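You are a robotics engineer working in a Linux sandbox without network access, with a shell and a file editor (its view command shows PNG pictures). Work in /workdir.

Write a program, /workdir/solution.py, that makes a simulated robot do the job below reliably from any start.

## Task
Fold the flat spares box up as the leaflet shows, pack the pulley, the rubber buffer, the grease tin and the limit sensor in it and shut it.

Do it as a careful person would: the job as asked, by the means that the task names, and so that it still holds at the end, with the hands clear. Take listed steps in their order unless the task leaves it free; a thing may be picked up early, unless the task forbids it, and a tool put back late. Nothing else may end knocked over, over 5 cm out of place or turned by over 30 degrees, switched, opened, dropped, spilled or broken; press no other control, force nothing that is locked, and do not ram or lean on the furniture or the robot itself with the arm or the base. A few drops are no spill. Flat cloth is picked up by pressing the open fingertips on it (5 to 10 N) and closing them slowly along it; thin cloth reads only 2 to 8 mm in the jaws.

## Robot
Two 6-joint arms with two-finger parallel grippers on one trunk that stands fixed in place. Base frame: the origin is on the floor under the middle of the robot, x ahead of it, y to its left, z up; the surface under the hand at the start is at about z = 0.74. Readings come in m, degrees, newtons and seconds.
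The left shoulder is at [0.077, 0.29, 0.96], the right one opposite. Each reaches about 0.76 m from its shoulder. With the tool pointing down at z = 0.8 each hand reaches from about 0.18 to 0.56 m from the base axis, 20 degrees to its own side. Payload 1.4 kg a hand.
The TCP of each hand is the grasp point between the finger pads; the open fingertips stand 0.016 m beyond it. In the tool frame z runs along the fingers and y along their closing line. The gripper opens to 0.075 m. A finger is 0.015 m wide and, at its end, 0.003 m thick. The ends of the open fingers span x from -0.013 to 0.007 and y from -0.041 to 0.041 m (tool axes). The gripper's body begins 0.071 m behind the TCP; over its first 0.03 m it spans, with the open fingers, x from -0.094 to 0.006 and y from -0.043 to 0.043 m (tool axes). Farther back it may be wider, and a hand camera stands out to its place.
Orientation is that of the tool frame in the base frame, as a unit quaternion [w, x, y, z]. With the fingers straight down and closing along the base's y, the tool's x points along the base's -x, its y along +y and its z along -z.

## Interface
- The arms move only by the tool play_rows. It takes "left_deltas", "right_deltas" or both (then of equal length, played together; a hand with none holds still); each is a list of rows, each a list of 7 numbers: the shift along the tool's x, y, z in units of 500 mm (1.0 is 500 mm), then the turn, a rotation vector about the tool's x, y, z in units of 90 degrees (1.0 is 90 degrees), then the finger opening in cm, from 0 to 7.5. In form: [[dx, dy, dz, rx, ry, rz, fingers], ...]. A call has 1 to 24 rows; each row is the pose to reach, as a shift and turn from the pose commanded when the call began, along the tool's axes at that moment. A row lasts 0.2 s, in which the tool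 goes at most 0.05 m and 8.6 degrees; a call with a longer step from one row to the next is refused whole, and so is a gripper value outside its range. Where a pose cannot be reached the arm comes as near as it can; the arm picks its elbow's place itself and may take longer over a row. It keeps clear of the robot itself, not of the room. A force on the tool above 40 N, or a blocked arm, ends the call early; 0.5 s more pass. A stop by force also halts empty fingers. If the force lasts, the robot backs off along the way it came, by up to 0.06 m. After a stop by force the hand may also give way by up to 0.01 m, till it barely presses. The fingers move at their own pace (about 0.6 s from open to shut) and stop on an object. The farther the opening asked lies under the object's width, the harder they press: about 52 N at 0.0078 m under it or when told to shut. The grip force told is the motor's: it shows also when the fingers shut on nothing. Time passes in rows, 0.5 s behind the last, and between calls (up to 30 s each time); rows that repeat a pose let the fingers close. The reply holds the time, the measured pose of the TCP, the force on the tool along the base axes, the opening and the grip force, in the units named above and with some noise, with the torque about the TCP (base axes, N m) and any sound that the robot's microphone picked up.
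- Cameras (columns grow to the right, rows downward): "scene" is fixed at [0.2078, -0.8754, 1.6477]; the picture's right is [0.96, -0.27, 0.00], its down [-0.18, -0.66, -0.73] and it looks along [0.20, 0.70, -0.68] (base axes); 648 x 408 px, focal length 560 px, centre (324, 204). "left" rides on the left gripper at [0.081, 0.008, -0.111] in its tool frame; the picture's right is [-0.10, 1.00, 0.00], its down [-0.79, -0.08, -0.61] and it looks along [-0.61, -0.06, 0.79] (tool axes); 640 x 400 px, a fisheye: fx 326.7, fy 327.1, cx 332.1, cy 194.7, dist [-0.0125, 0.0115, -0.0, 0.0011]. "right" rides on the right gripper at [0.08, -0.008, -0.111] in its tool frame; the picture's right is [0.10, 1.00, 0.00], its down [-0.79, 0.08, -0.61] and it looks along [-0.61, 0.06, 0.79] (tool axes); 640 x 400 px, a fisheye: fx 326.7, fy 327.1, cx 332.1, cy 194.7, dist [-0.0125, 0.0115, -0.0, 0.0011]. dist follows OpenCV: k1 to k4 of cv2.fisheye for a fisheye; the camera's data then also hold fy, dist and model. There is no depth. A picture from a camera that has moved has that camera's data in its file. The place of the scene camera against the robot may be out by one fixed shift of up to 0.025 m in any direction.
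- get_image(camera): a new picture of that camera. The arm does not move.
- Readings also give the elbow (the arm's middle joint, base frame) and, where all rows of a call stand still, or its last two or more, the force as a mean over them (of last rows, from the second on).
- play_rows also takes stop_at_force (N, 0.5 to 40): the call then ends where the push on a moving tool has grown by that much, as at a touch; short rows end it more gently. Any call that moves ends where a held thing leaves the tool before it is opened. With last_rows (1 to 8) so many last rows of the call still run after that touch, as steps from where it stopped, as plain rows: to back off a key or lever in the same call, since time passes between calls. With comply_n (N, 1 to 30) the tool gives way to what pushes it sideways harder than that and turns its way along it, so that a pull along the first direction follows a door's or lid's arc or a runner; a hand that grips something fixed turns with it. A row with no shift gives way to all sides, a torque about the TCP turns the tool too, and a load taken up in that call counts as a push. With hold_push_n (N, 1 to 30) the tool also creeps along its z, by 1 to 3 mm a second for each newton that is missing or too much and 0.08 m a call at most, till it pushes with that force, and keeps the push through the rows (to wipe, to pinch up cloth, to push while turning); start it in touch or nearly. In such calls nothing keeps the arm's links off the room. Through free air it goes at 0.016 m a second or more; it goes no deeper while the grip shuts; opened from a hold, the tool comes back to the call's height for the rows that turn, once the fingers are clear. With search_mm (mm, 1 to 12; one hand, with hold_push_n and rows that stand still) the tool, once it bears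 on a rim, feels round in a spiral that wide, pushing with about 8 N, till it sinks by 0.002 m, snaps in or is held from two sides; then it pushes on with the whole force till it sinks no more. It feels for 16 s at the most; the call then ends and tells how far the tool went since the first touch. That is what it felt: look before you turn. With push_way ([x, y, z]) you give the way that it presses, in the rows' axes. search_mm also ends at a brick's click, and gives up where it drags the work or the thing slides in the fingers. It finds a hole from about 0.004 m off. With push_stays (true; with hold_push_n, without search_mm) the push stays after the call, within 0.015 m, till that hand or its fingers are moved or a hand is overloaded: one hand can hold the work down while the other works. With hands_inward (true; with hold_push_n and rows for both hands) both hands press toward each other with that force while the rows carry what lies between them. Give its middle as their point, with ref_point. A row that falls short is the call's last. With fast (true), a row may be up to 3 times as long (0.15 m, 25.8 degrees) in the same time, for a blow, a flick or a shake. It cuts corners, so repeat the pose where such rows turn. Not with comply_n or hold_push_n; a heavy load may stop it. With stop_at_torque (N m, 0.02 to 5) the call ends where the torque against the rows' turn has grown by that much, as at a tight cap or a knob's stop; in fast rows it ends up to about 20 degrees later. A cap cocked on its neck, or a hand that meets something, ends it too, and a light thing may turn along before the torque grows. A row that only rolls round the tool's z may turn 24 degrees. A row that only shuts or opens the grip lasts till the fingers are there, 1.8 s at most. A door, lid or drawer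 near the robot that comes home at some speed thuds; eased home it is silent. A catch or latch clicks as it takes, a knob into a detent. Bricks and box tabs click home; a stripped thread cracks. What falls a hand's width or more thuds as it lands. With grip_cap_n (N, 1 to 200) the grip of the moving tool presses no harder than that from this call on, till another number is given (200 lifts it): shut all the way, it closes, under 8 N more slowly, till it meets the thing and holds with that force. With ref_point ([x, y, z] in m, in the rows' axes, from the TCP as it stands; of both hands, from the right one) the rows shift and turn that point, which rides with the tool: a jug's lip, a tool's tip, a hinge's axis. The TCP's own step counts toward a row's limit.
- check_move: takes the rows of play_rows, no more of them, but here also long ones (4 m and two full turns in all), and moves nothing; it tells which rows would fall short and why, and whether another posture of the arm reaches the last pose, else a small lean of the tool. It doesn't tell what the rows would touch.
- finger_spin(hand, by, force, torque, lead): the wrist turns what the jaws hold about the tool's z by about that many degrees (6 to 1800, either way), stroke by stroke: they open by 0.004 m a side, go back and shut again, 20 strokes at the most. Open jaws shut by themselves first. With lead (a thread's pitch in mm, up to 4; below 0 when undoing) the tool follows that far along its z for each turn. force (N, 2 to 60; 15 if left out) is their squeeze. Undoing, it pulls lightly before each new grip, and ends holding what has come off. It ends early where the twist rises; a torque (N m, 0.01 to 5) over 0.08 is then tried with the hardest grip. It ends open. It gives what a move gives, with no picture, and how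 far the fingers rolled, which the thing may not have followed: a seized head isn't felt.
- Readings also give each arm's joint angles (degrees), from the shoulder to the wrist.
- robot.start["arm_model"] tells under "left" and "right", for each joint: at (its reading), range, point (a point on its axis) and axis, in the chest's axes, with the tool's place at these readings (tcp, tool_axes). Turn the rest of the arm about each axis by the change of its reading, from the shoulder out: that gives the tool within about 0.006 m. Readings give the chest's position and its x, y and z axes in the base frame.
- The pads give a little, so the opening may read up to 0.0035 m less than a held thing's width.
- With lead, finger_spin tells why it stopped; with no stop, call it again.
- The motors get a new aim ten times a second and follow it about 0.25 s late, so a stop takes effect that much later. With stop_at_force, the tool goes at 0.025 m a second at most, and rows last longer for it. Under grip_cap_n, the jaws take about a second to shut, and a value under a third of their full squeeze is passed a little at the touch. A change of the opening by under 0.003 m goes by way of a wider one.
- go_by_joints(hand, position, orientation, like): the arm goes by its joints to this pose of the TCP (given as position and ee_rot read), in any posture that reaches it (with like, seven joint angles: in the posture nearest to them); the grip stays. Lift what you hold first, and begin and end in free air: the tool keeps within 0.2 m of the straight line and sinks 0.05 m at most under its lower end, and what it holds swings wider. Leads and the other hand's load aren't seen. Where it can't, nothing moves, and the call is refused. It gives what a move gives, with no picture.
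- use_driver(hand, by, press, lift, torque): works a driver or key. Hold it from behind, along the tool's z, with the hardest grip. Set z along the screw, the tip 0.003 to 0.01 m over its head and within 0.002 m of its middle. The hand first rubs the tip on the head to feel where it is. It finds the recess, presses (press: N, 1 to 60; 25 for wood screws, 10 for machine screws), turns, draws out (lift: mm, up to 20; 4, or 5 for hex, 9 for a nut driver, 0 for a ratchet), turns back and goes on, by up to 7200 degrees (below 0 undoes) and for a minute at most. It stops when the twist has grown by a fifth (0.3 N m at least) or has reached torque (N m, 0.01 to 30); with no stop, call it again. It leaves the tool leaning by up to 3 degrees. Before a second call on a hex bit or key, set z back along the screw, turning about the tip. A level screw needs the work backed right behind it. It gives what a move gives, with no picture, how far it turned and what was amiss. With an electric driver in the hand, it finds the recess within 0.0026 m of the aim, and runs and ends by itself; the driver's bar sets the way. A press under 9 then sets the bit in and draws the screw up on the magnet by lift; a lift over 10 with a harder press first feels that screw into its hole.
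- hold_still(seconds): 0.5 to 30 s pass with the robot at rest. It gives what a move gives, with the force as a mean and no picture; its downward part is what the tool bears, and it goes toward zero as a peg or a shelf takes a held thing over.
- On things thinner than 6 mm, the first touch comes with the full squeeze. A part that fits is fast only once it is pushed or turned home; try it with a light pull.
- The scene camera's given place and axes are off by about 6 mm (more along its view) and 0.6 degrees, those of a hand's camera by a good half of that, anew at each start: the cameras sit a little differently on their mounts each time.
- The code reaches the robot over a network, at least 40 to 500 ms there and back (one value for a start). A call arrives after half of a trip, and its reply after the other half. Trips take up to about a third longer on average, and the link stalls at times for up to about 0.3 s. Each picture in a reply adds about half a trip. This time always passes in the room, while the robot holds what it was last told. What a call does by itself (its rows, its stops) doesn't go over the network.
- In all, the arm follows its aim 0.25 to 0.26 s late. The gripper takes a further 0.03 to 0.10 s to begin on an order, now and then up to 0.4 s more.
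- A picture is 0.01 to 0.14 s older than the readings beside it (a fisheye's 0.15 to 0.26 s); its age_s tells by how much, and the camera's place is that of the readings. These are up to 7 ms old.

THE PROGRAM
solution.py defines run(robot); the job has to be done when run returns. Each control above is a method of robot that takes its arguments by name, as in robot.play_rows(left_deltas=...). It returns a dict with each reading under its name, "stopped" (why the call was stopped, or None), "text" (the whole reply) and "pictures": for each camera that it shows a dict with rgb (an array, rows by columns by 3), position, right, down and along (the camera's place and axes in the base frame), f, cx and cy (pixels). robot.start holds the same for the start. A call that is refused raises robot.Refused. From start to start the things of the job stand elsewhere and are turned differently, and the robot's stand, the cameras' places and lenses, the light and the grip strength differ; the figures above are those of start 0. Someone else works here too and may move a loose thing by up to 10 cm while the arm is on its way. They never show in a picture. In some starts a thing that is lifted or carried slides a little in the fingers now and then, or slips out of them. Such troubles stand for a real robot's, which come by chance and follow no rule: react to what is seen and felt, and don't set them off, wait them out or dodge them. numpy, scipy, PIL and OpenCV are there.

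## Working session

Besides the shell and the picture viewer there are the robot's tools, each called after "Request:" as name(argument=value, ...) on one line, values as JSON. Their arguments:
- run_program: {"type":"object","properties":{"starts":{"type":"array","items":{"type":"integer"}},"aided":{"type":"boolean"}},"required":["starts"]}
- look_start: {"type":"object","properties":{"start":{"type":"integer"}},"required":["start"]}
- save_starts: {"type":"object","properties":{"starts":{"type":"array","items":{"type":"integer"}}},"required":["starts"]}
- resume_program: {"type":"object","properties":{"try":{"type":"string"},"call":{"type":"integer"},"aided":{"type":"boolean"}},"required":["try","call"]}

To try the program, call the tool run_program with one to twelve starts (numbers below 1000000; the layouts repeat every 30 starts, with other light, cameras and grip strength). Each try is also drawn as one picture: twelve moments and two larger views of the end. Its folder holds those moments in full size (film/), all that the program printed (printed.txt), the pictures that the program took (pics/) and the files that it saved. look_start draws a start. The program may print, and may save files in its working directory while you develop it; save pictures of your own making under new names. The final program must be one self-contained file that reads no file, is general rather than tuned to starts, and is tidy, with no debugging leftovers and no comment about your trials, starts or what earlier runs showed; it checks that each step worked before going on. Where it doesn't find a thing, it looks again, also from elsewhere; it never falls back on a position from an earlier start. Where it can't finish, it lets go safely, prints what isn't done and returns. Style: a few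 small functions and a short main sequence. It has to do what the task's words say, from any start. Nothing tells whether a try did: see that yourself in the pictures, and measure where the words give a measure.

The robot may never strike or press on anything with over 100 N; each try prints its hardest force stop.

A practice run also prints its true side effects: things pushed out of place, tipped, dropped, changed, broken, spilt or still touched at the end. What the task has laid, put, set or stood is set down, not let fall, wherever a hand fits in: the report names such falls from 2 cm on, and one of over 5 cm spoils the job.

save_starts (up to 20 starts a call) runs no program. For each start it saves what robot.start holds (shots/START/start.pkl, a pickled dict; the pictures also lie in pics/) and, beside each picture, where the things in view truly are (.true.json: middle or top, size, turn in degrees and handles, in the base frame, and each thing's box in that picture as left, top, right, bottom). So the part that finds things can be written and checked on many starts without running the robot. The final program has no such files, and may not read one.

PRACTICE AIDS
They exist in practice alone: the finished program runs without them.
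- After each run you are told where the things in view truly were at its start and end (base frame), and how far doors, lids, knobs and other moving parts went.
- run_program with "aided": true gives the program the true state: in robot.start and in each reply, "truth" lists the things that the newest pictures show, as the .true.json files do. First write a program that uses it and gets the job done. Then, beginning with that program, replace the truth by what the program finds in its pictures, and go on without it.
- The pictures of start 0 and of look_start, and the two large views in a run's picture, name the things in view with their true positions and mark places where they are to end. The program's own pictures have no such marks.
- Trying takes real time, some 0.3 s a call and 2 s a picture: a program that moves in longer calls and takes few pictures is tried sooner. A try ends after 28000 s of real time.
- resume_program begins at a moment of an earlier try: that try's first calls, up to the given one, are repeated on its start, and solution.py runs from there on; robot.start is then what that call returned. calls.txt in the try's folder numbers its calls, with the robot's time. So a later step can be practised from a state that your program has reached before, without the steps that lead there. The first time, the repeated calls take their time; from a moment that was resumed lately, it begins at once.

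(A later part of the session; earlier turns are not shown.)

```bash
cd /workdir; cat src/f_fold.py; cat src/g_shut.py
```

```text
# ---------------------------------------------------------------- holding and sliding the box

def drag_blank(bot, goal):
    """Slides the flat blank with the fingertips of both hands, which go farther than the card since the arms give."""
    spots, start = {bot.left: (0, .11, CARD), bot.right: (0, -.15, CARD)}, bot.box.pose

    def way(arm, share, press=0, rows=1):
        pull = apply(goal, spots[arm]) - apply(start, spots[arm])
        beyond = pull * [.25 if pull[0] > 0 else .1, .06, 0] + .016 * pull / max(norm(pull), .012)
        return Way(pose(apply(between(start, goal, share), spots[arm]) + share * beyond) @ DOWN, 0, -press * UP, rows)

    count = max(3, *(steps(way(arm, 0).tip, way(arm, 1).tip, .017, 8) for arm in spots))
    bot.move({arm: [raised(arm.way, .02), raised(way(arm, 0), .04)] for arm in spots})
    bot.move({arm: [raised(way(arm, 0), -.001), way(arm, 0, 8, 2)] for arm in spots}, speed=.06, settle=0)
    bot.move({arm: [way(arm, (k + 1) / count, 8) for k in range(count)] for arm in spots}, hold_push_n=5)
    bot.move({arm: [way(arm, 1, -2, 8), raised(way(arm, 1), .09)] for arm in spots})
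    bot.box.state[:3], bot.station = (*goal[:2, 3], bearing(goal[:, 0])), goal
    for arm in spots:
        arm.in_step = False
        bot.hover(arm, [arm.way])
        bot.look(arm)


def place_blank(bot):
    """Brings the blank square before the robot, with table all round it for the fingers."""
    goal = pose(nearest_room(bot.free & (GRID[..., 0] > .18), np.array([.352, .03]), .14, .12, .3, .195))
    clear_way(bot, goal)
    insist('the blank could not be slid into place', lambda: bot.box.lies_at(goal, .016), lambda: drag_blank(bot, goal))
    bot.station = goal


def inspect(bot, arm, y, expected=()):
    """Looks down on the box from above this place along it."""
    bot.go(arm, Way(bot.box.pose @ shift(.03, y, .12) @ DOWN, .075))
    bot.look(arm, expected)


def hold_down(bot, arm, place, lean, force):
    def way():
        return Way(bot.box.pose @ shift(*place) @ rx(lean) @ DOWN, 0, -force * UP, 3)

    bot.go(arm, backed(way(), .07))
    bot.look(arm)
    bot.move({arm: [backed(way(), .02), raised(way(), -.001), raised(way(), -.001), way()]}, speed=.08)


def let_up(bot, arm):
    bot.move({arm: [Way(arm.way.tip, rows=2), backed(arm.way, .07)]}, settle=0)


def wall_grip(place, height, opening):
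    return Way(place @ shift(0, .073, height) @ DOWN, opening)


def slide_box(bot, goal):
    """Takes the box by its front wall and slides it; the left hand keeps hold."""
    arm = bot.left
    bot.go(arm, wall_grip(bot.box.pose, .08, .04))
    bot.look(arm)
    bot.move({arm: [wall_grip(bot.box.pose, .06, .04), wall_grip(bot.box.pose, .025, .04)]})
    bot.move({arm: [wall_grip(bot.box.pose, .025, 0)]}, settle=3, grip_cap_n=25)
    bot.move({arm: [wall_grip(goal, .025, 0)]}, speed=.1, settle=2)
    bot.box.state[:3], bot.station = (*goal[:2, 3], bearing(goal[:, 0])), goal


def release_wall(bot):
    free = Way(bot.left.way.tip, .04, rows=3)
    bot.hover(bot.left, [free, raised(free, .06)], grip_cap_n=200)
    bot.look(bot.left)


# ---------------------------------------------------------------- folding

# How a hand works on a panel: its place along the crease, its turn and roll, how far the edge is pried up, the
# crease's moment, how far the panel is bent, and the angles between which it has to come to rest.
Fold = namedtuple('Fold', 'along turn roll pried moment top least most')
FOLDS = {
    'wall top': Fold(0, 0, 0, 52, 0, 0, 0, 0),
    'far side': Fold(-.044, 0, -17, 37, .2, 150, 62, 80),
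    'near side': Fold(.044, 180, 17, 37, .2, 150, 62, 80),
    'far wing': Fold(.038, 180, 24, 39, .26, 168, 84, 96),
    'near wing': Fold(-.038, 0, -24, 39, .26, 168, 84, 96),
    'flap': Fold(0, 180, 0, 39, .125, 110, 45, 65),
}


def fold_frame(box, name):
    return box.pose @ CREASES[name] @ shift(x=FOLDS[name].along)


def outer_finger(box, name, y, z, lead, opening):
    """The hand's pose with its outer fingertip at (y, z) from a crease, and lower than the inner one by `lead`."""
    fold = FOLDS[name]
    return fold_frame(box, name) @ shift(0, y, z) @ rx(-lead) @ shift(y=-opening / 2) @ ry(fold.roll) @ rz(fold.turn) @ DOWN


def over_panel(box, name):
    """From where the lifted edge of a panel shows against the table."""
    return Way(outer_finger(box, name, PANELS[name].length + .008, .05, 0, .06) @ shift(x=.035), .06)


def pry(bot, arm, name):
    """Sets one fingertip against a flat panel's edge and the other on the card beyond its crease, pinches lightly and
    tips the edge up."""
    box, fold, length = bot.box, FOLDS[name], PANELS[name].length
    frame, opening, corner = fold_frame(box, name), min(.075, length + .028), .005 * abs(sin(fold.roll))

    def way(gap, height, inward=0, down=0, rows=1):
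        return Way(outer_finger(box, name, length + gap, corner - CARD / 2 + height, 5.5, opening), opening,
                   frame[:3, :3] @ (0, -inward, -down), rows)

    bot.hover(arm, [way(.009, .015)], grip_cap_n=13)
    height = .001
    for _ in range(4):
        bot.braced(arm, [way(.009, height + .003), way(.008, height), way(-.001, height, rows=2), way(0, height, 3, 0, 2)], speed=.06)
        gap = -arm.lag() @ frame[:3, 1]
        if abs(gap) < .004:
            break
        height += .0008 * np.sign(gap)      # the finger stuck on the table, or went over the edge
        bot.braced(arm, [way(gap, height + .004)], settle=0)
    bot.braced(arm, [way(0, 0, 3, 2), way(0, 0, 3, 17, 2)], speed=.06)
    bot.move({arm: [way(0, 0, 3, 17)._replace(grip=length + .017)]}, settle=2)
    width = arm.width
    pivot = frame @ shift(0, length - width - .001, CARD / 2)
    start = outer_finger(box, name, length, corner - CARD / 2, np.degrees(CARD / width), width)
    top = bearing((length * cos(fold.pried) + width - length, length * sin(fold.pried)))
    grip = length + (.001 if name == 'wall top' else -.01)     # the inner finger must not slide onto the wall top
    bot.braced(arm, [Way(start, length + .017, frame[:3, :3] @ (0, -3, -20))]
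               + [Way(pivot @ rx(angle) @ inv(pivot) @ start, grip, frame[:3, :3] @ (0, -2, -22))
                  for angle in np.linspace(0, top, 7)[1:]])
    end = arm.width
    free = Way(arm.way.tip, min(.075, arm.width + .014), rows=2)
    bot.hover(arm, [free._replace(force=.7 * arm.way.force, rows=1), free, raised(free, .025), over_panel(box, name)],
              grip_cap_n=200)
    bot.look(arm, {name: 8})
    return f'{(width - length)*1000:.1f} h{height*1000:.1f} gap{gap*1000:.0f} end{(end-length)*1000:.1f}'


def lift_edge(bot, arm, name):
    """Pries until a fingertip fits under the edge."""
    bot.go(arm, over_panel(bot.box, name))
    bot.look(arm, {name: bot.box[name]})
    insist(f'the edge of the {name} could not be lifted', lambda: bot.box[name] > 7.5,
           lambda: pry(bot, arm, name), 5)


def sweep(bot, arm, name):
    """Gets a fingertip under the lifted edge and bends the panel far past upright, since card springs back."""
    box, fold, length, start = bot.box, FOLDS[name], PANELS[name].length, bot.box[name]
    bite, opening = np.clip(length * sin(start), .003, .011), .05

    def at(y, z, lead, force=(0, 0, 0), rows=1):
        return Way(outer_finger(box, name, y, z, lead, opening), opening, fold_frame(box, name)[:3, :3] @ force, rows)

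    def way(angle, back=0., up=0., push=1):
        outward, onward = rx(angle)[:3, 1], rx(angle)[:3, 2]
        moment = fold.moment * np.interp(angle, [0, 20, 90], [0, .65, .8]) * np.clip((angle - start) / 15, 0, 1)
        force = onward * moment / length - outward * np.interp(angle, [20, 50, 80], [6, 4, 0])
        return at(length * cos(angle) + CARD / 2 * sin(angle) + back,
                  length * sin(angle) - np.interp(angle, [start, max(60, start + 1)], [bite, .012]) + up,
                  np.interp(angle, [60, 120], [8, 3]), force * push)

    bot.hover(arm, [way(start, .007, .025, 0)])
    bot.braced(arm, [way(start, .007, -.001, 0), way(start, 0, -.001, 0), way(start, 0, -.001)._replace(rows=2)], speed=.06)
    bot.braced(arm, [way(angle) for angle in np.linspace(start, 90, 11)[1:]])
    if fold.top < 120:
        bot.braced(arm, [way(97), way(fold.top - 6)], settle=2)
        bot.braced(arm, [way(90, push=0), way(70, push=0), way(55, .006, .035, 0)])
    else:
        y, z, push = -.6 * length, .52 * length, .83 * fold.moment / length
        ways = [at(-.3 * length, .66 * length, 4, (0, -1.3 * push, -1), 2)]
        for _ in range(3):
            bot.braced(arm, ways + [at(y, z, 3, (0, -push, -3), 2)])
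            lag = (inv(fold_frame(box, name)) @ arm.tip())[1, 3] + opening / 2 - y
            ways, push = [], push + np.clip(300 * lag, -3, 3)
            if lag < .004:
                break
        low = y * np.tan(np.radians(fold.top)) + CARD / 2
        bot.braced(arm, [at(y, z, 3, (0, -push, -3), 2), at(y, low, 3, (0, -.6 * push, -9), 4)], settle=2)
        bot.braced(arm, [at(y, z, 3, rows=3), at(0, .7 * length, 5, rows=2), at(.012, length + .025, 5)])
    bot.look(arm, {name: (fold.least + fold.most) / 2})


def raise_panel(bot, arm, name):
    def act():
        if bot.box[name] < 40:
            lift_edge(bot, arm, name)
        sweep(bot, arm, name)

    insist(f'the {name} is not up', lambda: bot.box[name] > FOLDS[name].least, act, 4)


def fold_sides(bot):
    """The inner wall's edge is pried up first, while there is still room for the hand."""
    place_blank(bot)
    if bot.box['wall top'] < 7.5:
        hold_down(bot, bot.right, (0, -.16, CARD), 15, 14)
        lift_edge(bot, bot.left, 'wall top')
        let_up(bot, bot.right)
    hold_down(bot, bot.right, (-.008, -.052, CARD), 21, 20)
    for name in ('far side', 'near side'):
        raise_panel(bot, bot.left, name)
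    let_up(bot, bot.right)


def push_ear(bot, arm, name):
    """Takes an ear round with the closed fingers; its side gives way a little."""
    box, side, start = bot.box, PANELS[name].parent, bot.box[name]
    far, front = 1 if 'far' in name else -1, 1 if 'front' in name else -1

    def way(angle, back=0., up=0., push=1):
        ear = box.crease(name, {side: np.interp(angle, [30, 110], [box[side], 88])}) @ rx(angle)
        tip = pose(apply(ear, (far * .002, .036, -.0063 - back)) + up * UP, box.pose[:3, :3]) @ rx(-10 * front) @ rz(20 * front)
        return Way(tip @ DOWN, 0, ear[:3, 2] * push * np.clip((angle - start) / 20, 0, 1))

    bot.go(arm, way(start, .018, .05, 0))
    bot.look(arm, {side: box[side]})
    bot.move({arm: [way(start, .018, 0, 0)] + [way(angle) for angle in np.linspace(start, 138, 11)]}, speed=.1, settle=2)
    bot.hover(arm, [way(angle, push=0) for angle in (120, 105, 90)] + [way(90, .004, .06, 0)], speed=.1)
    bot.look(arm, {name: 70, side: box[side] - 3})


def fold_ears(bot):
    def fold_pair(arm, end):
        for name in (f'far {end} ear', f'near {end} ear'):
            insist(f'the {name} is not in', lambda: bot.box[name] > 52, lambda: push_ear(bot, arm, name))

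    place_blank(bot)
    bot.park(bot.right)
    hold_down(bot, bot.left, (0, .055, CARD), -18, 14)
    fold_pair(bot.right, 'back')
    let_up(bot, bot.left)
    bot.go(bot.left, Way(bot.box.pose @ shift(.09, .12, .09) @ rx(-10) @ DOWN))
    hold_down(bot, bot.right, (0, -.03, CARD), 15, 18)
    fold_pair(bot.left, 'front')


def on_inner_wall(wall, roll, reach=.0458):
    """A point on the inner wall's face and the way that it folds, in the frame of the front wall's crease."""
    top, rest = split_roll(roll)
    inner = rx(wall) @ shift(y=.0471) @ rx(top) @ shift(y=.0069) @ rx(rest)
    return apply(inner, (0, reach, -CARD / 2)), inner[:3, 2]


def raise_front_wall(bot):
    """Curls the front wall up from its free edge."""
    box, arm, opening = bot.box, bot.left, .025

    def way(wall, roll, back=0., up=0., push=1):
        frame, (edge, onward), slope = box.crease('front wall'), on_inner_wall(wall, roll), wall + roll
        bite = np.clip(on_inner_wall(*start)[0][2], .003, .011)
        force = onward * np.interp(roll - start[1], [0, 25], [0, 2.4]) - rx(slope)[:3, 1] * np.interp(slope, [40, 100, 130], [4, 2, 0])
        tip = pose(edge - bite * rx(max(slope, 70))[:3, 1] + (0, back, up)) @ rx(-np.interp(slope, [60, 150], [20, 8]))
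        return Way(frame @ tip @ shift(y=-opening / 2) @ DOWN, opening, frame[:3, :3] @ force * push)

    start = box['front wall'], box['wall top']
    bot.go(arm, way(*start, .02, .05, 0))
    bot.look(arm, {'wall top': box['wall top']})
    start = box['front wall'], box['wall top']
    bot.braced(arm, [way(*start, .012, .02, 0), way(*start, .012, -.001, 0), way(*start, 0, -.001, 0),
                     way(*start, 0, -.001)._replace(rows=2)], speed=.06)
    curl = [(start[0] + 1, start[1] + 8), (3, 32), (5, 45), (7, 60), (10, 75), (15, 90), (25, 100), (40, 102), (55, 100)]
    bot.braced(arm, [way(*angles) for angles in curl if sum(angles) > sum(start)], speed=.1)
    bot.braced(arm, [way(*angles, push=0) for angles in ((50, 80), (40, 60), (30, 45))] + [way(25, 40, .02, .04, 0)])
    bot.look(arm, {'front wall': 25, 'wall top': 45})


def pinch_side(bot, name):
    """The right hand sets a side upright and holds it. Gives the way points to let go by."""
    arm, far = bot.right, 1 if 'far' in name else -1

    def way(out, height, opening, rows=1):
        return Way(bot.box.pose @ shift(far * (.0715 + out), -.05, height) @ ry(-2 * far) @ rx(22) @ rz(90) @ DOWN, opening, rows=rows)

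    bot.go(arm, way(.006, .075, .045))
    bot.move({arm: [way(.006, .022, .045)]}, speed=.1)
    bot.move({arm: [way(0, .022, 0, 3)]}, settle=2, grip_cap_n=25)
    return [way(.003, .022, .04, 2), way(.003, .075, .04)]


def roll_inner_wall(bot):
    """One fingertip on the inner wall stands the front wall up till the other meets that. The two then pinch across
    the corner and roll the inner wall over the ears."""
    box, arm = bot.box, bot.left
    frame, start = box.crease('front wall'), (box['front wall'], box['wall top'])

    def way(wall, roll, inward=0, down=0, back=0., rows=1):
        inner = on_inner_wall(wall, roll, .021)[0] + (0, back + np.interp(wall + roll, [90, 140], [.003, 0]), 0)
        span = apply(rx(wall), (0, .026, -CARD / 2)) - inner if wall > 85 else (0, .029, -.029)
        tip = frame @ pose(inner + np.divide(span, 2)) @ rx(bearing(span[1:])) @ DOWN
        return Way(tip, norm(span), frame[:3, :3] @ (0, -inward, -down), rows)

    bot.go(arm, way(*start, back=.025), height=.12)
    bot.braced(arm, [way(*start)] + [way(*angles, 4) for angles in np.linspace(start, (75, 62), 5)[1:]], speed=.08)
    bot.braced(arm, [way(86, 70, 3, 2, rows=2), way(90, 80, 2, 3, rows=3)], speed=.06); tr(bot,'over')
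    let_up(bot, bot.right)
    bot.move({bot.right: pinch_side(bot, 'far side')}, grip_cap_n=200)
    release = pinch_side(bot, 'near side'); tr(bot,'near')
    bot.move({arm: [way(90, roll, 1, 6, rows=2) for roll in (100, 120, 135)]}, speed=.06); tr(bot,'roll135')
    bot.move({arm: [way(90, roll, 0, 6, rows=2) for roll in (150, 165, 180)]}, speed=.06); tr(bot,'roll180')
    bot.move({arm: [arm.way._replace(grip=.005)]}, settle=2); tr(bot,'pinch')
    free = Way(arm.way.tip, .05, rows=3)
    bot.move({bot.right: release, arm: [free, raised(free, .05)]}, grip_cap_n=200); tr(bot,'off')
    bot.park(bot.right)
    for name in ('far side', 'near side', 'far front ear', 'near front ear'):
        box[name] = 90
    inspect(bot, arm, .07, {'front wall': 90, 'wall top': 180})


def seat_tabs(bot):
    """Presses on the wall's top till the tabs click into their slots."""
    top = Way(bot.box.pose @ shift(0, .07, .051) @ rz(-90) @ DOWN)
    bot.go(bot.left, raised(top, .025))
    bot.move({bot.left: [top] + [Way(top.tip, 0, -force * UP, 3) for force in (6, 14, 22)]}, speed=.06)
    bot.hover(bot.left, [top._replace(rows=2), raised(top, .03)])
    inspect(bot, bot.left, .07, {'front wall': 90, 'wall top': 180})


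def fold_front(bot):
    box = bot.box
    insist('the front wall is not up', lambda: box['front wall'] + box['wall top'] > 50, lambda: raise_front_wall(bot))
    roll_inner_wall(bot)
    if box['front wall'] < 75:
        raise Mishap('the inner wall sprang back')
    seat_tabs(bot)


def fold_lid_flaps(bot):
    """The tuck flap is bent less than the wings: its spring against the front wall is what keeps the lid shut."""
    slide_box(bot, pose(nearest_room(bot.free & (GRID[..., 0] > .2), np.array([bot.box['x'], .11]), .125, .1, .3, .095)))
    release_wall(bot)
    hold_down(bot, bot.left, (0, -.15, CARD), -30, 18)
    for name in ('far wing', 'near wing', 'flap'):
        raise_panel(bot, bot.right, name)
    let_up(bot, bot.left)
    bot.park(bot.right)


def crease_back_ear(bot, name):
    """Now that the sides are fast, bends a back ear right over so that it stays square."""
    box, arm, start = bot.box, bot.right, bot.box[name]

    def way(angle, back=0., up=0., push=1):
        ear = box.crease(name) @ rx(angle)
        place = apply(ear, (0, .04, -CARD / 2 - np.interp(angle, [90, 170], [.004, .008]) - back)) + up * UP
        return Way(pose(place, box.pose[:3, :3]) @ rx(22) @ ry(-22 if 'far' in name else 0) @ DOWN, 0,
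                   ear[:3, 2] * push * np.interp(angle, [start, 150, 170], [0, 1.2, 2.5]))

    bot.go(arm, way(start, .015, .05, 0))
    bot.look(arm)
    bot.move({arm: [way(start, .015, 0, 0)] + [way(angle) for angle in np.linspace(start, 174, 9)]}, speed=.1, settle=2)
    bot.hover(arm, [way(angle, push=0) for angle in (153, 131, 110)] + [way(110, .004, .05, 0)], speed=.1)
    bot.look(arm, {name: 90})


def ready_to_pack(bot):
    slide_box(bot, pose(nearest_room(bot.free, np.array([.335, 0]), .08, .08, .28, .1)))
    for name in ('far back ear', 'near back ear'):
        crease_back_ear(bot, name)
    bot.park(bot.right)
    release_wall(bot)


# ---------------------------------------------------------------- shutting the lid

def lid_frame(back, lid):
    """The lid in the frame of the back wall's crease."""
    return rx(back) @ shift(y=.0471) @ rx(lid)


def lift_lid(bot):
    """Lifts the lid by its flap and lowers it again, so that it stays a little off the table."""
    box, arm = bot.box, bot.right

    def way(back, lid, tilt, opening=0., pull=0, rows=1):
        frame = box.crease('back wall')
        tip = pose(apply(lid_frame(back, lid), (0, .143, 0))) @ rx(tilt) @ shift(z=.02) @ rz(180) @ DOWN
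        return Way(frame @ tip, opening, (frame @ rx(back))[:3, 1] * pull, rows)

    bot.go(arm, raised(way(box['back wall'], box['lid'], 0, .04), .045))
    bot.look(arm)
    start = box['back wall'], box['lid'], 0
    bot.move({arm: [raised(way(*start, .04), .025), way(*start, .04)]})
    bot.move({arm: [way(*start)]}, settle=3, grip_cap_n=20)
    bot.move({arm: [way(*angles, pull=1) for angles in ((8, 2, 10), (18, 4, 20), (28, 6, 26), (38, 8, 26), (48, 10, 22))]
              + [way(34, 8, 25), way(20, 4, 20)]}, speed=.1)
    bot.hover(arm, [way(16, 3, 15, .06, rows=3), raised(way(16, 3, 10, .06), .05)], grip_cap_n=200)
    bot.look(arm, {'back wall': 12})


def on_lid(box, slope, reach, opening=.02, force=(0, 0, 0), rows=1, lean=42, back=89):
    """The right hand's outer finger on the sloping lid, `reach` from its crease."""
    finger = apply(lid_frame(back, 180 - slope - back), (0, reach, -CARD / 2))
    tip = box.crease('back wall') @ pose(finger) @ rx(-lean) @ shift(y=-opening / 2) @ rz(180) @ DOWN
    return Way(tip, opening, box.pose[:3, :3] @ force, rows)


def on_flap(box, slope, angle, reach=.024, out=0., push=0., rows=1):
    """The left hand's closed fingers on the outside of the flap."""
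    crease = box.crease('back wall')
    flap = crease @ lid_frame(89, 91 - slope) @ shift(y=.143) @ rx(angle)
    place = apply(flap, (0, reach, -CARD / 2 - .0035 * abs(sin(angle - slope - 38)) - out))
    return Way(pose(place, crease[:3, :3]) @ rx(38) @ rz(180) @ DOWN, 0, flap[:3, 2] * push, rows)


def swing_lid(bot):
    """Takes the back wall and the lid over with a finger under the lid's end, then holds the lid near its crease."""
    box, arm = bot.box, bot.right
    frame, start = box.crease('back wall'), (box['back wall'], box['lid'])

    def way(back, lid, away=0., bite=.032, push=.8):
        panel = lid_frame(back, lid)
        finger = apply(panel, (0, .143, -CARD / 2)) + (0, away, 0) - bite * rx(max(back + lid, 50))[:3, 1]
        return Way(frame @ pose(finger) @ rx(-40) @ shift(y=-.0375) @ rz(180) @ DOWN, .075, (frame @ panel)[:3, 2] * push)

    bot.hover(arm, [way(*start, .04, -.03, 0), way(*start, .016, .03, 0)])
    arc = [(start[0] + 8, start[1] + 2), (45, 5), (60, 7), (77, 9), (88, 16), (90, 26), (90, 38), (90, 48)]
    bot.move({arm: [way(*angles) for angles in arc]}, speed=.1)
    bot.move({arm: [on_lid(box, 35, .108, .04, lean=45, back=90), on_lid(box, 30, .105, lean=45, back=90),
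                    on_lid(box, 30, .055)]}, speed=.08)


def tuck_flap(bot):
    """The left hand bends the flap in behind the front wall while the right one presses the lid down."""
    box, left, right = bot.box, bot.left, bot.right

    def lid(slope, push, press, rows, back=89):
        return on_lid(box, slope, .055, force=(0, push, -press), rows=rows, back=back)

    wall = left.way.tip
    bot.hover(left, [Way(wall, rows=2), Way(shift(0, .01, .004) @ wall), Way(shift(0, .045, .02) @ wall)])
    bot.move({right: [lid(19, 0, 2, 3)]}, speed=.06)
    bot.look(left, {'back wall': 89, 'lid': 70})
    bot.hover(left, [on_flap(box, 19, 57, out=.025)])
    bot.move({left: [on_flap(box, 19, angle, push=push) for angle, push in ((57, 0), (75, 1.4), (95, 3), (112, 4.2))],
              right: [lid(19, 0, 2, 4), lid(19, 3, 4, 4)]}, speed=.04, settle=2)
    bot.move({left: [on_flap(box, 9, 109, .017, push=5, rows=6)], right: [lid(9, 4, 9, 6)]}, speed=.04, settle=2)
    flap = left.way.tip
    bot.move({left: [Way(shift(0, .012, .004) @ flap, rows=2), Way(shift(0, .06, .04) @ flap)], right: [lid(8, 1, 4, 3)]}, speed=.06)
    bot.move({right: [lid(0, 3, 9, 4, 90)]}, speed=.06, settle=2)
    bot.hover(right, [raised(right.way, .07)], speed=.05)
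    bot.look(left, {'back wall': 88, 'lid': 93, 'flap': 85})


def shut(bot):
    box = bot.box
    bot.park(bot.right)
    hold_down(bot, bot.left, (0, .072, .0497), -46, 9)
    insist('the lid could not be lifted', lambda: box['back wall'] + box['lid'] > 7, lambda: lift_lid(bot))
    swing_lid(bot)
    tuck_flap(bot)


# ---------------------------------------------------------------- the job

def let_go(bot):
    """Eases off, opens a little and takes both hands up and aside."""
    bot.move({arm: [Way(arm.way.tip, arm.way.grip, rows=3)] for arm in bot.arms})
    free = {arm: Way(shift(z=.004) @ arm.way.tip, min(.075, arm.width + .008), rows=2) for arm in bot.arms}
    bot.move({arm: [way, raised(way, .06)] for arm, way in free.items()}, grip_cap_n=200)
    for arm in bot.arms:
        bot.park(arm)


STEPS = [survey, fold_sides, fold_ears, fold_front, fold_lid_flaps, ready_to_pack, pack, shut]


def start_over(bot):
    """Lets go and looks how things stand."""
    let_go(bot)
    if bot.free is not None:
        views = look_around(bot, VIEWPOINTS[:3])
        if not bot.tracker.recover(views):
            raise Mishap('the box was lost from sight')
        bot.station = bot.box.pose
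        find_parts(bot, views, set(PARTS) - bot.packed)


def carry_out(bot, step):
    """Each step goes by the state that it finds, so after a mishap it is begun anew. Gives the last mishap, if all tries fail."""
    for attempt in range(6):
        try:
            if attempt:
                start_over(bot)
            return step(bot)
        except (Mishap, bot.robot.Refused) as mishap:
            trouble = mishap
    return trouble


def run(robot):
    bot = Worker(robot)
    for number, step in enumerate(STEPS):
        trouble = carry_out(bot, step)
        if trouble:
            print(f'Stopped: {trouble}. Not done:', ', '.join(left.__name__.replace('_', ' ') for left in STEPS[number:]))
            break
    let_go(bot)
```

```bash
cd /workdir; cat src/b_see.py; cat src/zdev.py; cat src/zcoll.py; cat t6.py
```

```text
# ---------------------------------------------------------------- seeing

TABLE_COLOUR = np.array([.82, 1, .905])
# The outline of an open finger in the tool's frame: (y, z) along its outer edge and (x, z) along its inner one.
FINGER_OUTER = np.array([(3.4, 14), (4.1, 10), (4.9, 4), (6.5, -2), (7, -8), (9.1, -14), (12.5, -22), (15.8, -30),
                         (19.1, -38)]) / 1000
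FINGER_INNER = np.array([(-4.1, 14), (-5.5, 10), (-10.6, 4), (-17.9, -2), (-25.1, -10), (-29.4, -18), (-33.1, -26),
                         (-38, -34)]) / 1000


def pixels(image, uv):
    """The image's values at these places; zero outside it."""
    places = np.float32(uv).reshape(len(uv), -1, 2)
    return cv2.remap(image, places, None, cv2.INTER_LINEAR).reshape(uv.shape[:-1] + image.shape[2:])


def across(tangents):
    return tangents[:, ::-1] * [1, -1] / (norm(tangents, axis=1)[:, None] + 1e-9)


class View:
    """A hand camera's picture, with the posture that it was taken in."""

    def __init__(self, arm, picture):
        self.arm, self.lens, self.q, self.width, self.weight = arm, picture, arm.q, arm.width, arm.weight(arm.q)
        self.rgb = cv2.GaussianBlur(np.float32(picture['rgb']), (0, 0), .8)
        table = self.rgb[self.rgb[..., 0] < .9 * self.rgb[..., 1] - 3]
        if len(table) > 3000:
            self.rgb *= TABLE_COLOUR / np.median(table / table[:, 1:2], 0)
        red, green, blue = cv2.split(self.rgb)
        self.hue = (red - green) / (red + green + 20)
        is_card = (self.hue > .04) & (self.hue < .2) & (blue > .5 * green)
        self.card = np.float32(is_card) - (self.hue < -.045)        # 1 on card, -1 on the table, else 0

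    def camera(self):
        return self.arm.hand(self.q, self.weight) @ CAMERAS[self.arm.name] @ twist(self.arm.errors[SEAT])

    def project(self, points, camera=None):
        x, y, z = np.moveaxis(apply(inv(self.camera() if camera is None else camera), points), -1, 0)
        radius = np.hypot(x, y) + 1e-9
        angle = np.minimum(np.arctan2(radius, z), 1.8)
        scale = angle * np.polyval([*self.lens['dist'][::-1], 1], angle ** 2) / radius
        return np.stack([self.lens['cx'] + self.lens['f'] * scale * x, self.lens['cy'] + self.lens['fy'] * scale * y], -1)

    def silhouette(self, outlines):
        mask = np.zeros(self.card.shape, np.uint8)
        for face in np.int32(outlines * 8):
            for polygon in np.split(face, np.flatnonzero(np.diff(OWNERS)) + 1):
                cv2.fillPoly(mask, [polygon], 1, shift=3)
        return mask

    def overlap(self, points):
        """The pixels of card, less those of table, that a box with these outline points would cover."""
        return self.card[self.silhouette(self.project(points)) > 0].sum()

    def contour(self, box):
        """The model's outer contour: points of the blank, their panels, their pixels and the normals there."""
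        outlines = self.project(box.place(FACES))
        mask = self.silhouette(outlines)
        tangents = self.project(box.place(POINTS + .004 * TANGENTS)) - outlines[0]
        index = np.tile(np.flatnonzero(norm(tangents, axis=1) > 1.5), 2)
        normals = across(tangents[index]) * np.repeat([1, -1], len(index) // 2)[:, None]
        face = (outlines[:, index] * normals).sum(2).argmax(0)
        uv = outlines[face, index]
        if not len(uv):
            return uv, uv, uv, uv
        outer = ~pixels(mask, uv[:, None] + normals[:, None] * np.c_[[2.5, 5, 9]]).any(1)
        outer &= (uv > 4).all(1) & (uv < np.array(mask.shape[::-1]) - 5).all(1)
        return FACES[face, index][outer], OWNERS[index][outer], uv[outer], normals[outer]


def find_edges(image, sides, uv, normals, reach):
    """How far along each normal the image falls off, with `sides` positive before and negative after; NaN if nowhere."""
    offsets = np.arange(-reach - 3, reach + 3.1, .5)
    lines = uv[:, None] + normals[:, None] * offsets[:, None]
    values, signs = pixels(image, lines), pixels(sides, lines)
    fall = values[:, 4:-8] - values[:, 8:-4]
    score = fall * (signs[:, :-12] > .5) * (signs[:, 12:] < -.5) * np.exp(-.5 * (offsets[6:-6] / reach) ** 2)
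    best = score.argmax(1)
    near = np.take_along_axis(fall, np.clip(best[:, None] + np.arange(-3, 4), 0, fall.shape[1] - 1), 1)
    near = np.maximum(near - .5 * near.max(1, keepdims=True), 1e-9)
    return np.where(score.max(1) > .03, offsets[6:-6][best] + near @ np.arange(-1.5, 2, .5) / near.sum(1), np.nan)


class Tracker:
    """A Kalman filter over the errors of both arms and the state of the box."""
    ARMS = {'left': slice(0, 30), 'right': slice(30, 60)}
    BOX = slice(60, None)

    def __init__(self):
        self.state = np.zeros(60 + len(STATE))
        self.spread = np.diag(np.r_[ARM_DOUBT, ARM_DOUBT, np.ones(len(STATE))] ** 2)
        self.box, self.postures = Box(self.state[self.BOX]), dict.fromkeys(self.ARMS, 0)

    def doubt_box(self, place, angles):
        """Drops what is known of the box but its present estimate."""
        self.spread[self.BOX] = self.spread[:, self.BOX] = 0
        self.spread[self.BOX, self.BOX] = np.diag(np.r_[place, place, 400 * place, angles] ** 2)

    def doubt_posture(self, view):
        """The local part of an arm's errors fades as its joints turn."""
        name = view.arm.name
        local, kept = np.arange(60)[self.ARMS[name]][LOCAL], np.exp(-.1 - norm(view.q - self.postures[name]))
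        self.postures[name] = view.q
        self.state[local] *= kept
        self.spread[local] *= kept
        self.spread[:, local] *= kept
        self.spread[local, local] += (1 - kept ** 2) * ARM_DOUBT[LOCAL] ** 2

    def update(self, predict, normals, offsets, prior, noise):
        """One robust Gauss-Newton step toward the edges found. Gives the state's covariance after it."""
        found = np.isfinite(offsets)
        now, doubts = predict(), np.sqrt(np.diag(self.spread))
        slopes = np.zeros((found.sum(), len(self.state)))
        for i, step in enumerate(doubts * .01):
            self.state[i] += step
            slopes[:, i] = ((predict() - now) * normals).sum(1)[found] / step
            self.state[i] -= step
        offsets = misfit = offsets[found]
        misfit, offsets = misfit * .3, offsets + slopes @ (self.state - prior)
        for _ in range(4):
            weighted = slopes.T / (noise ** 2 + (2 * misfit) ** 2)
            spread = np.linalg.solve(np.eye(len(prior)) + self.spread @ weighted @ slopes, self.spread)
            self.state[:] = prior + spread @ weighted @ offsets
            misfit = offsets - slopes @ (self.state - prior)
        return (spread + spread.T) / 2

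    def seat_camera(self, view):
        """Finds how the camera sits on the hand from the outline of the open fingers."""
        half, points, tangents, outward = view.width / 2, [], [], []
        for side in (1, -1):
            outer = [(.006, side * (half + y), z) for y, z in FINGER_OUTER]
            inner = [(x, side * half, z) for x, z in FINGER_INNER]
            points += outer + inner
            tangents += [*np.gradient(outer, axis=0), *np.gradient(inner, axis=0)]
            outward += [(0, side * .001, 0)] * len(outer) + [(-.001, 0, 0)] * len(inner)

        def predict(aside=0):
            return view.project(np.add(points, aside), CAMERAS[view.arm.name] @ twist(view.arm.errors[SEAT]))

        normals = across(predict(np.array(tangents) * .1) - predict())
        normals *= np.sign(((predict(outward) - predict()) * normals).sum(1))[:, None]
        dark, prior = -np.log(view.rgb.max(2) + 8), self.state.copy()
        sides = np.sign(dark - cv2.blur(dark, (11, 11)))
        for reach in (14, 8, 4, 2):
            offsets = find_edges(dark / 4, sides, predict(), normals, reach)
            spread = self.update(predict, normals, offsets, prior, max(1, reach / 3))
        self.spread = spread

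    def follow(self, view, reaches=(20, 10, 5, 3)):
        """Fits the model to the edges between card and table. Gives the share of its contour that then agrees."""
        prior, spread = self.state.copy(), self.spread
        for reach in reaches:
            points, owners, uv, normals = view.contour(self.box)
            if len(uv) < 10:
                return 0
            offsets = find_edges(view.hue, view.card, uv, normals, reach)
            spread = self.update(lambda: view.project(self.box.place(points, owners)), normals, offsets, prior,
                                 max(1.2, reach / 3))
        self.spread = spread
        return self.agreement(view)

    def agreement(self, view):
        _, _, uv, normals = view.contour(self.box)
        if not len(uv):
            return 0
        inside, outside = (pixels(view.card, uv + normals * step) for step in (-2.5, 2.5))
        right, wrong = ((inside > .5) & (outside < -.5)).sum(), ((inside < -.5) | (outside > .5)).sum()
        return right / (right + wrong + 2)

    def scan(self, views, name, values, pull=0.):
        """Sets one figure of the box to the value at which it best covers the card; `pull` favours the present one."""
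        present, scores = self.box[name], []
        for value in values:
            self.box[name] = value
            points = self.box.place(FACES)
            scores.append(sum(view.overlap(points) for view in views) - pull * abs(value - present))
        self.box[name] = values[np.argmax(scores)]
        return max(scores)

    def search(self, views, scale=1.):
        """Shifts and turns the box to where it best covers the card."""
        for step in scale * np.array([.04, .015, .015, .005]):
            for name, unit in (('y', 1), ('x', 1), ('heading', 300)):
                score = self.scan(views, name, self.box[name] + step * unit * np.arange(-3, 4))
        return score

    def calibrate(self, views):
        """Finds the flat blank and fits the arms' errors to all views of it. Tells whether they agree."""
        tries, before = [], (self.state.copy(), self.spread.copy())
        for heading in range(-180, 180, 60):
            self.box.state[:3] = .35 - .06 * sin(heading), .06 * cos(heading), heading
            tries.append((self.search(views[:4]), *self.box.state[:3]))
        self.box.state[:3] = max(tries)[1:]
        self.doubt_box(.03, np.full(len(STATE) - 3, .3))
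        for view in sorted(views, key=lambda view: -view.overlap(self.box.place(FACES))):
            self.doubt_posture(view)
            self.follow(view, (40, 20, 10, 5, 3))
        if np.median([self.agreement(view) for view in views]) > .8:
            return True
        self.state[:], self.spread = before
        return False

    def recover(self, views):
        """Finds the box again after it may have been moved or bent. Tells whether the views then agree."""
        start, tries = self.box.state.copy(), []
        for turn in (0, -30, 30):
            self.box.state[:] = start
            self.box['heading'] += turn
            tries.append((self.search(views), *self.box.state[:3]))
        self.box.state[:3] = max(tries)[1:]
        for _ in range(2):
            for name in STATE[3:]:
                self.scan(views, name, np.arange(0, 186 if name == 'wall top' else 96, 5.), 6)
            self.search(views, .2)
        self.doubt_box(.01, [8 if self.box[name] > 3 else 3 for name in STATE[3:]])
        for view in views:
            self.doubt_posture(view)
            self.follow(view, (12, 6, 3))
        return np.median([self.agreement(view) for view in views]) > .75

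    def track(self, view, moved):
        """Follows the box into a new view, searching more widely as long as it doesn't agree."""
        self.doubt_posture(view)
        self.doubt_box(.004, [10 if name in moved else 3 if self.box[name] > 5 else .7 for name in STATE[3:]])
        state, spread = self.state.copy(), self.spread
        for scale in (0, .3, 1):
            if scale:
                self.search([view], scale)
            self.follow(view, (16, 8))
            for name in moved:
                self.scan([view], name, self.box[name] + np.arange(-90, 40, 3)[::-1].clip(-self.box[name]), 12)
            self.state[:60], self.spread = state[:60], spread
            if self.follow(view, (8, 4, 3)) > .75:
                return True
            self.state[:], self.spread = state, spread
        return False

# ======== development
import pickle,sys,time,traceback,os
np.set_printoptions(formatter={'float':lambda v:f'{v:.0f}'},linewidth=250)
TN={k:'flat spares box '+k.replace('far','left').replace('near','right').replace('wing','lid wing').replace('flap','lid flap') for k in PANELS if k!='base'}
SH={k:''.join(w[0] for w in k.split()).upper() if ' ' in k else k for k in PANELS}
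SH.update({'front wall':'front','far wing':'Fwing','near wing':'Nwing','back wall':'back','inner wall':'inner','wall top':'top'})
class D: tries=2; calls=0; out=None; truth={}; fresh={}; gauge=np.zeros(3); mingap=(1,''); looks=[]; fix=False; bot=None; verbose=0
def P(*a): print(D.calls,*a,file=D.out,flush=True); print(D.calls,*a,file=D.det,flush=True)
def caller(depth=2):
    f=sys._getframe(depth)
    while f.f_code.co_name in ('move','hover','go','braced','park','dmove','dlook','look','<lambda>','act','call','note'): f=f.f_back
    return f.f_code.co_name
class Proxy:
    def __init__(s,r): s.r=r; s.start=r.start; s.Refused=r.Refused
    def __getattr__(s,n):
        def call(**kw):
            D.calls+=1
            try: rep=getattr(s.r,n)(**kw)
            except s.r.Refused as e: P('  ! refused',n,str(e)[:150]); raise
            if n=='go_by_joints': P('  ! resync',kw['hand'])
            if n=='get_image':
                D.fresh={t['name']:t for t in rep.get('truth',[])}; D.truth.update(D.fresh)
            D.reply=rep
            for l in rep['text'].split('\n'):
                if l.strip() and n!='get_image' and 'joints allow' not in l and not l.startswith(('t:','left_','right_','chest','stops so')): P('  !',caller(),l[:170])
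            b=D.bot
            if n=='play_rows': D.last=(caller(),rep)
            if b and n!='get_image':
                g=gap(*[spheres(a,a.q+a.unread(a.weight(a.q)),a.width) for a in b.arms])
                if g[0]<.006: P(f'  ~ gap {g[0]*1000:.0f} {g[1]}')
            return rep
        return call
def true_angles():
    a={k:D.fresh[n]['now'] for k,n in TN.items() if n in D.fresh}
    if 'inner wall' in a and 'wall top' in a: D.split=f"{a['wall top']:.0f}+{a['inner wall']:.0f}"; a['wall top']+=a['inner wall']
    else: a.pop('wall top',None); D.split=''
    a.pop('inner wall',None); return a
def true_pose():
    t=D.fresh.get('flat spares box')
    return None if t is None else np.array([*t['centre'][:2],(t['yaw']+360)%360-180])
_track=Tracker.track
def dtrack(s,view,moved):
    tip=lambda: (inv(s.box.pose)@view.arm.hand(view.q,view.weight)@TIP)[:3,3]
    rec=dict(call=D.calls,tag=caller(),state=s.state.copy(),spread=s.spread.copy(),postures=dict(s.postures),arm=view.arm.name,q=view.q,width=view.width,moved=dict(moved),true=true_angles(),pose=true_pose(),lens={k:v for k,v in view.lens.items() if k!='rgb'})
    before=tip(); t=time.process_time(); ok=_track(s,view,moved); t=time.process_time()-t; rec['after']=s.state.copy()
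    with open('looks.pkl','ab') as f: pickle.dump(rec,f)
    tr=rec['true']; b=s.box
    ang=' '.join(f"{SH[k]}={b[k]:.0f}"+((f"({D.split})" if k=='wall top' else f"({tr[k]:.0f})") if k in tr else '') for k in STATE[3:] if k in moved or k in tr and abs(tr[k]-b[k])>5)
    tp=rec['pose']; e='' if tp is None else (b.state[:3]-tp-D.gauge)*[1000,1000,1]
    P(rec['tag'],view.arm.name[0],('' if ok else 'LOST ')+f'{s.agreement(view):.2f}',f'd{(tip()-before)*1000}',ang,f'e{e}' if tp is not None and (abs(e).max()>3.5 or D.verbose) else '',f'slow{t:.1f}' if t>1.2 else '')
    if D.fix:
        for k in tr:
            if abs(tr[k]-b[k])>9: b[k]=tr[k]; P('  FIX',k)
    return ok
Tracker.track=dtrack
_recover=Tracker.recover
def drecover(s,views):
    before=s.state.copy(); spread=s.spread.copy(); ok=_recover(s,views); D.fresh=D.truth; tr=true_angles(); b=s.box; tp=true_pose()
    P('recover',ok,[round(float(s.agreement(v)),2) for v in views],' '.join(f"{SH[k]}={b[k]:.0f}({tr[k]:.0f})" for k in tr if abs(tr[k]-b[k])>4),tp is not None and (b.state[:3]-tp-D.gauge)*[1000,1000,1])
    if D.fix:
        for k in tr:
            if abs(tr[k]-b[k])>9: b[k]=tr[k]
    return ok
Tracker.recover=drecover
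_pry=pry
def pry(bot,arm,name):
    P(f'   pry {name} excess {_pry(bot,arm,name)}')
_move=Worker.move
def dmove(s,plans,*a,**kw):
    r=_move(s,plans,*a,**kw); c=caller(); Bi=inv(s.box.pose)
    print(D.calls,c,*[f"| {arm.name[0].upper() if arm in plans else arm.name[0]} {(Bi@arm.tip())[:3,3]*1000} lag{Bi[:3,:3]@arm.lag()*1000} w{arm.width*1000:.1f} F{Bi[:3,:3]@np.array(D.reply.get(arm.name+'_mean force',D.reply[arm.name+'_force']))} want{-Bi[:3,:3]@arm.way.force}" for arm in s.arms],file=D.det,flush=True)
    return r
Worker.move=dmove
_pick=pick_up
def pick_up(bot,name):
    r=_pick(bot,name); t=D.truth.get(name)
    P('pick',name,r and f'{r[0].name} h{r[1]:.0f} lean{r[2]} w{r[0].width*1000:.1f}','err',t and (bot.parts[name].place[:2]-t['centre'][:2]-D.gauge[:2])*1000); return r
_carry=carry
def carry(bot,name,*a):
    r=_carry(bot,name,*a); P('carry',name,r); return r
def save(bot,tag):
    arms=[{k:v for k,v in a.__dict__.items() if k!='errors'} for a in bot.arms]
    for a in arms: a['way']=tuple(a['way'])
    pickle.dump(dict(state=bot.tracker.state,spread=bot.tracker.spread,postures=bot.tracker.postures,arms=arms,parts={k:tuple(v) for k,v in bot.parts.items()},free=bot.free,station=bot.station,packed=bot.packed,calls=D.calls,gauge=D.gauge,truth=D.truth),open(tag+'.pkl','wb'))
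    P('== SAVE',tag,bot.box.state[:3]*[1000,1000,1],f'cpu {time.process_time():.0f}')
def restore(robot,path):
    d=pickle.load(open(path,'rb')); bot=Worker.__new__(Worker); bot.robot=robot; t=bot.tracker=Tracker()
    t.state[:]=d['state']; t.spread=d['spread']; t.postures=d['postures']; bot.box=t.box; bot.arms=[]
    for a,sl in zip(d['arms'],Tracker.ARMS.values()):
        arm=Arm.__new__(Arm); arm.__dict__.update(a); arm.way=Way(*a['way']); arm.errors=t.state[sl]; bot.arms.append(arm)
    bot.left,bot.right=bot.arms; bot.parts={k:Sighting(*v) for k,v in d['parts'].items()}; bot.free=d['free']; bot.sounds=''; bot.station=d['station']; bot.packed=d['packed']
    D.calls=d['calls']; D.gauge=d['gauge']; D.truth=d['truth']; return bot
def after_survey(bot):
    t=D.truth.get('flat spares box')
    if t: D.gauge=bot.box.state[:3]-[*t['centre'][:2],(t['yaw']+360)%360-180]
    P('gauge',D.gauge*[1000,1000,1],{k.split()[-1]:((v.place[:2]-D.truth[k]['centre'][:2]-D.gauge[:2])*1000,round(float(v.score),2)) for k,v in bot.parts.items() if k in D.truth},'edge',GRID[bot.free>0][:,0].min().round(3))
    cv2.imwrite('free.png',bot.free[::-1,::-1]*255)
def dev(robot,steps=None,resume=None):
    D.out=open('out.txt','w'); D.det=open('det.txt','w'); robot=Proxy(robot); D.truth={t['name']:t for t in robot.start.get('truth',[])}
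    if resume:
        import glob
        f=[f for f in glob.glob(f'/workdir/runs/{resume[0]:03d}_*/{resume[1]}.pkl') if f.split('/')[-2].split('_')[1]==os.getcwd().split('_')[-1]]
        bot=restore(robot,(f or glob.glob(f'/workdir/runs/{resume[0]:03d}_*/{resume[1]}.pkl'))[0])
        steps=steps or STEPS[[s.__name__ for s in STEPS].index(resume[1])+1:]
    else: bot=Worker(robot); pickle.dump({k:v for k,v in robot.start.items() if k!='pictures'},open('start.pkl','wb'))
    D.bot=bot
    try:
        for st in steps or STEPS:
            for attempt in range(D.tries):
                try:
                    if attempt: start_over(bot)
                    st(bot); break
                except (Mishap,robot.Refused) as e:
                    P('MISHAP',e)
                    if attempt==D.tries-1: raise
            if st is survey: after_survey(bot)
            save(bot,st.__name__)
        P('DONE')
    except (Mishap,robot.Refused) as e: P('UNFINISHED',e)
    except Exception: P('CRASH',traceback.format_exc()[-500:]); return
    let_go(bot)
_view=Worker.view
def dview(s,arm):
    v=_view(s,arm)
    with open('views.pkl','ab') as f: pickle.dump(dict(call=D.calls,tag=caller(),arm=arm.name,q=v.q,width=v.width,state=s.tracker.state.copy(),truth=D.fresh,lens={k:x for k,x in v.lens.items() if k!='rgb'}),f)
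    return v
Worker.view=dview
def tr(bot,tag,arm=None,keys=('front wall','wall top','inner wall','far side','near side','far front ear','near front ear')):
    arm=arm or bot.left; rep=D.reply; seen={}
    for cam in ('scene',arm.name):
        bot.robot.get_image(camera=cam); seen.update(D.fresh)
        if all(TN[k] in seen for k in keys): break
    Bi=inv(bot.box.pose); D.reply=rep; D.fresh=seen; tp=true_pose()
    P('TR',tag,(Bi@arm.tip())[:3,3]*1000,f'w{arm.width*1000:.1f} g{rep[arm.name+"_grip_force"]:.0f}','F',Bi[:3,:3]@np.array(rep.get(arm.name+'_mean force',rep[arm.name+'_force'])),' '.join(f"{SH[k]}={seen[TN[k]]['now']:.0f}" for k in keys if TN[k] in seen),'' if tp is None else (tp+D.gauge-bot.box.state[:3])*[1000,1000,1])
def here(): return int(os.getcwd().split('start')[-1].split('/')[0].split('_')[0])
def spheres(arm,q,w,true=True):
    T,ax,p=arm.chain(q)
    S=[]
    def add(P,r,n): S.append((*P,r,n))
    for s in (1,-1):
        for x,y,z,r in ((-.003,.002,.010,.005),(-.007,.004,-.012,.011),(-.014,.007,-.04,.017),(-.04,.004,-.058,.016)): add(apply(T,(x,s*min(w/2+y,.04),z)),r,0)
    for x in (-.079,-.044,-.009):
        for y in (-.031,0,.031): add(apply(T,(x,y,-.086)),.019,1)
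    for z in (-.12,-.145,-.17): add(apply(T,(-.043,0,z)),.031,2)
    for x in (.005,.025,.045,.065): add(apply(T,(x,0,-.122)),.009,3)
    add(apply(T,(.086,0,-.118)),.02,3)
    add(p[4],.034,4); add(p[4]+.015*ax[4],.034,4); add((p[3]+p[5])/2,.036,4)
    for s in (-.012,.012): add(p[3]+s*ax[3],.036,5)
    d=p[3]-p[2]; n=np.cross(ax[2],d/norm(d)); n*=np.sign(n[2]); 
    for s in np.linspace(0,.9,8): add(p[3]-s*d+n*.06*s*1.0,.034,5)
    add(p[2],.052,6)
    for s in np.linspace(0,.9,7): add(p[1]+s*(p[2]-p[1]),.037,7)
    S=np.array(S)
    if true: S[:,:3]=apply(arm.foot(),S[:,:3])
    return S
LINKS='finger body motor camera wrist forearm elbow upper'.split()
def gap(A,B):
    D=norm(A[:,None,:3]-B[None,:,:3],axis=2)-A[:,None,3]-B[None,:,3]
    i,j=np.unravel_index(D.argmin(),D.shape); return D[i,j],LINKS[int(A[i,4])]+'/'+LINKS[int(B[j,4])]
import pickle,sys
exec(''.join(open(f'/workdir/src/{f}.py').read() for f in ('a_base','zcoll')))
st=pickle.load(open('/workdir/runs/071_start17/start.pkl','rb'))
L,R=[Arm(n,st,np.zeros(30)) for n in ('left','right')]
def S(a,tip,w):
    q,m=a.posture(tip,a.zero); return spheres(a,q,w),m,np.degrees(q).round()
for bx in (.355,.40):
  B=shift(bx,.03,TABLE)
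  print('box',bx)
  for xl,ll,zl in ((-.02,0,.015),(-.02,15,.015),(-.035,0,.015),(-.035,15,.015),(-.02,15,.025),(0,15,.015),(0,25,.015)):
    a,ml,_=S(L,B@shift(xl,.072,zl)@ry(-ll)@DOWN,.012)
    out=[]
    for xr,lr,pr in ((.055,35,0),(.055,45,0),(.055,55,0),(.04,45,0),(.04,55,0),(.055,45,-10),(.055,45,10)):
        b,mr,q=S(R,B@shift(xr,.071,.052)@rx(lr)@ry(-pr)@DOWN,0)
        g=gap(a,b); out.append(f'{g[0]*1000:.0f}{g[1][0]}{g[1].split("/")[1][0]}'+('!' if mr>.001 else ''))
    print(xl,ll,zl,'!' if ml>.001 else '',out)
print(q,np.degrees(R.limits).round().tolist())
```

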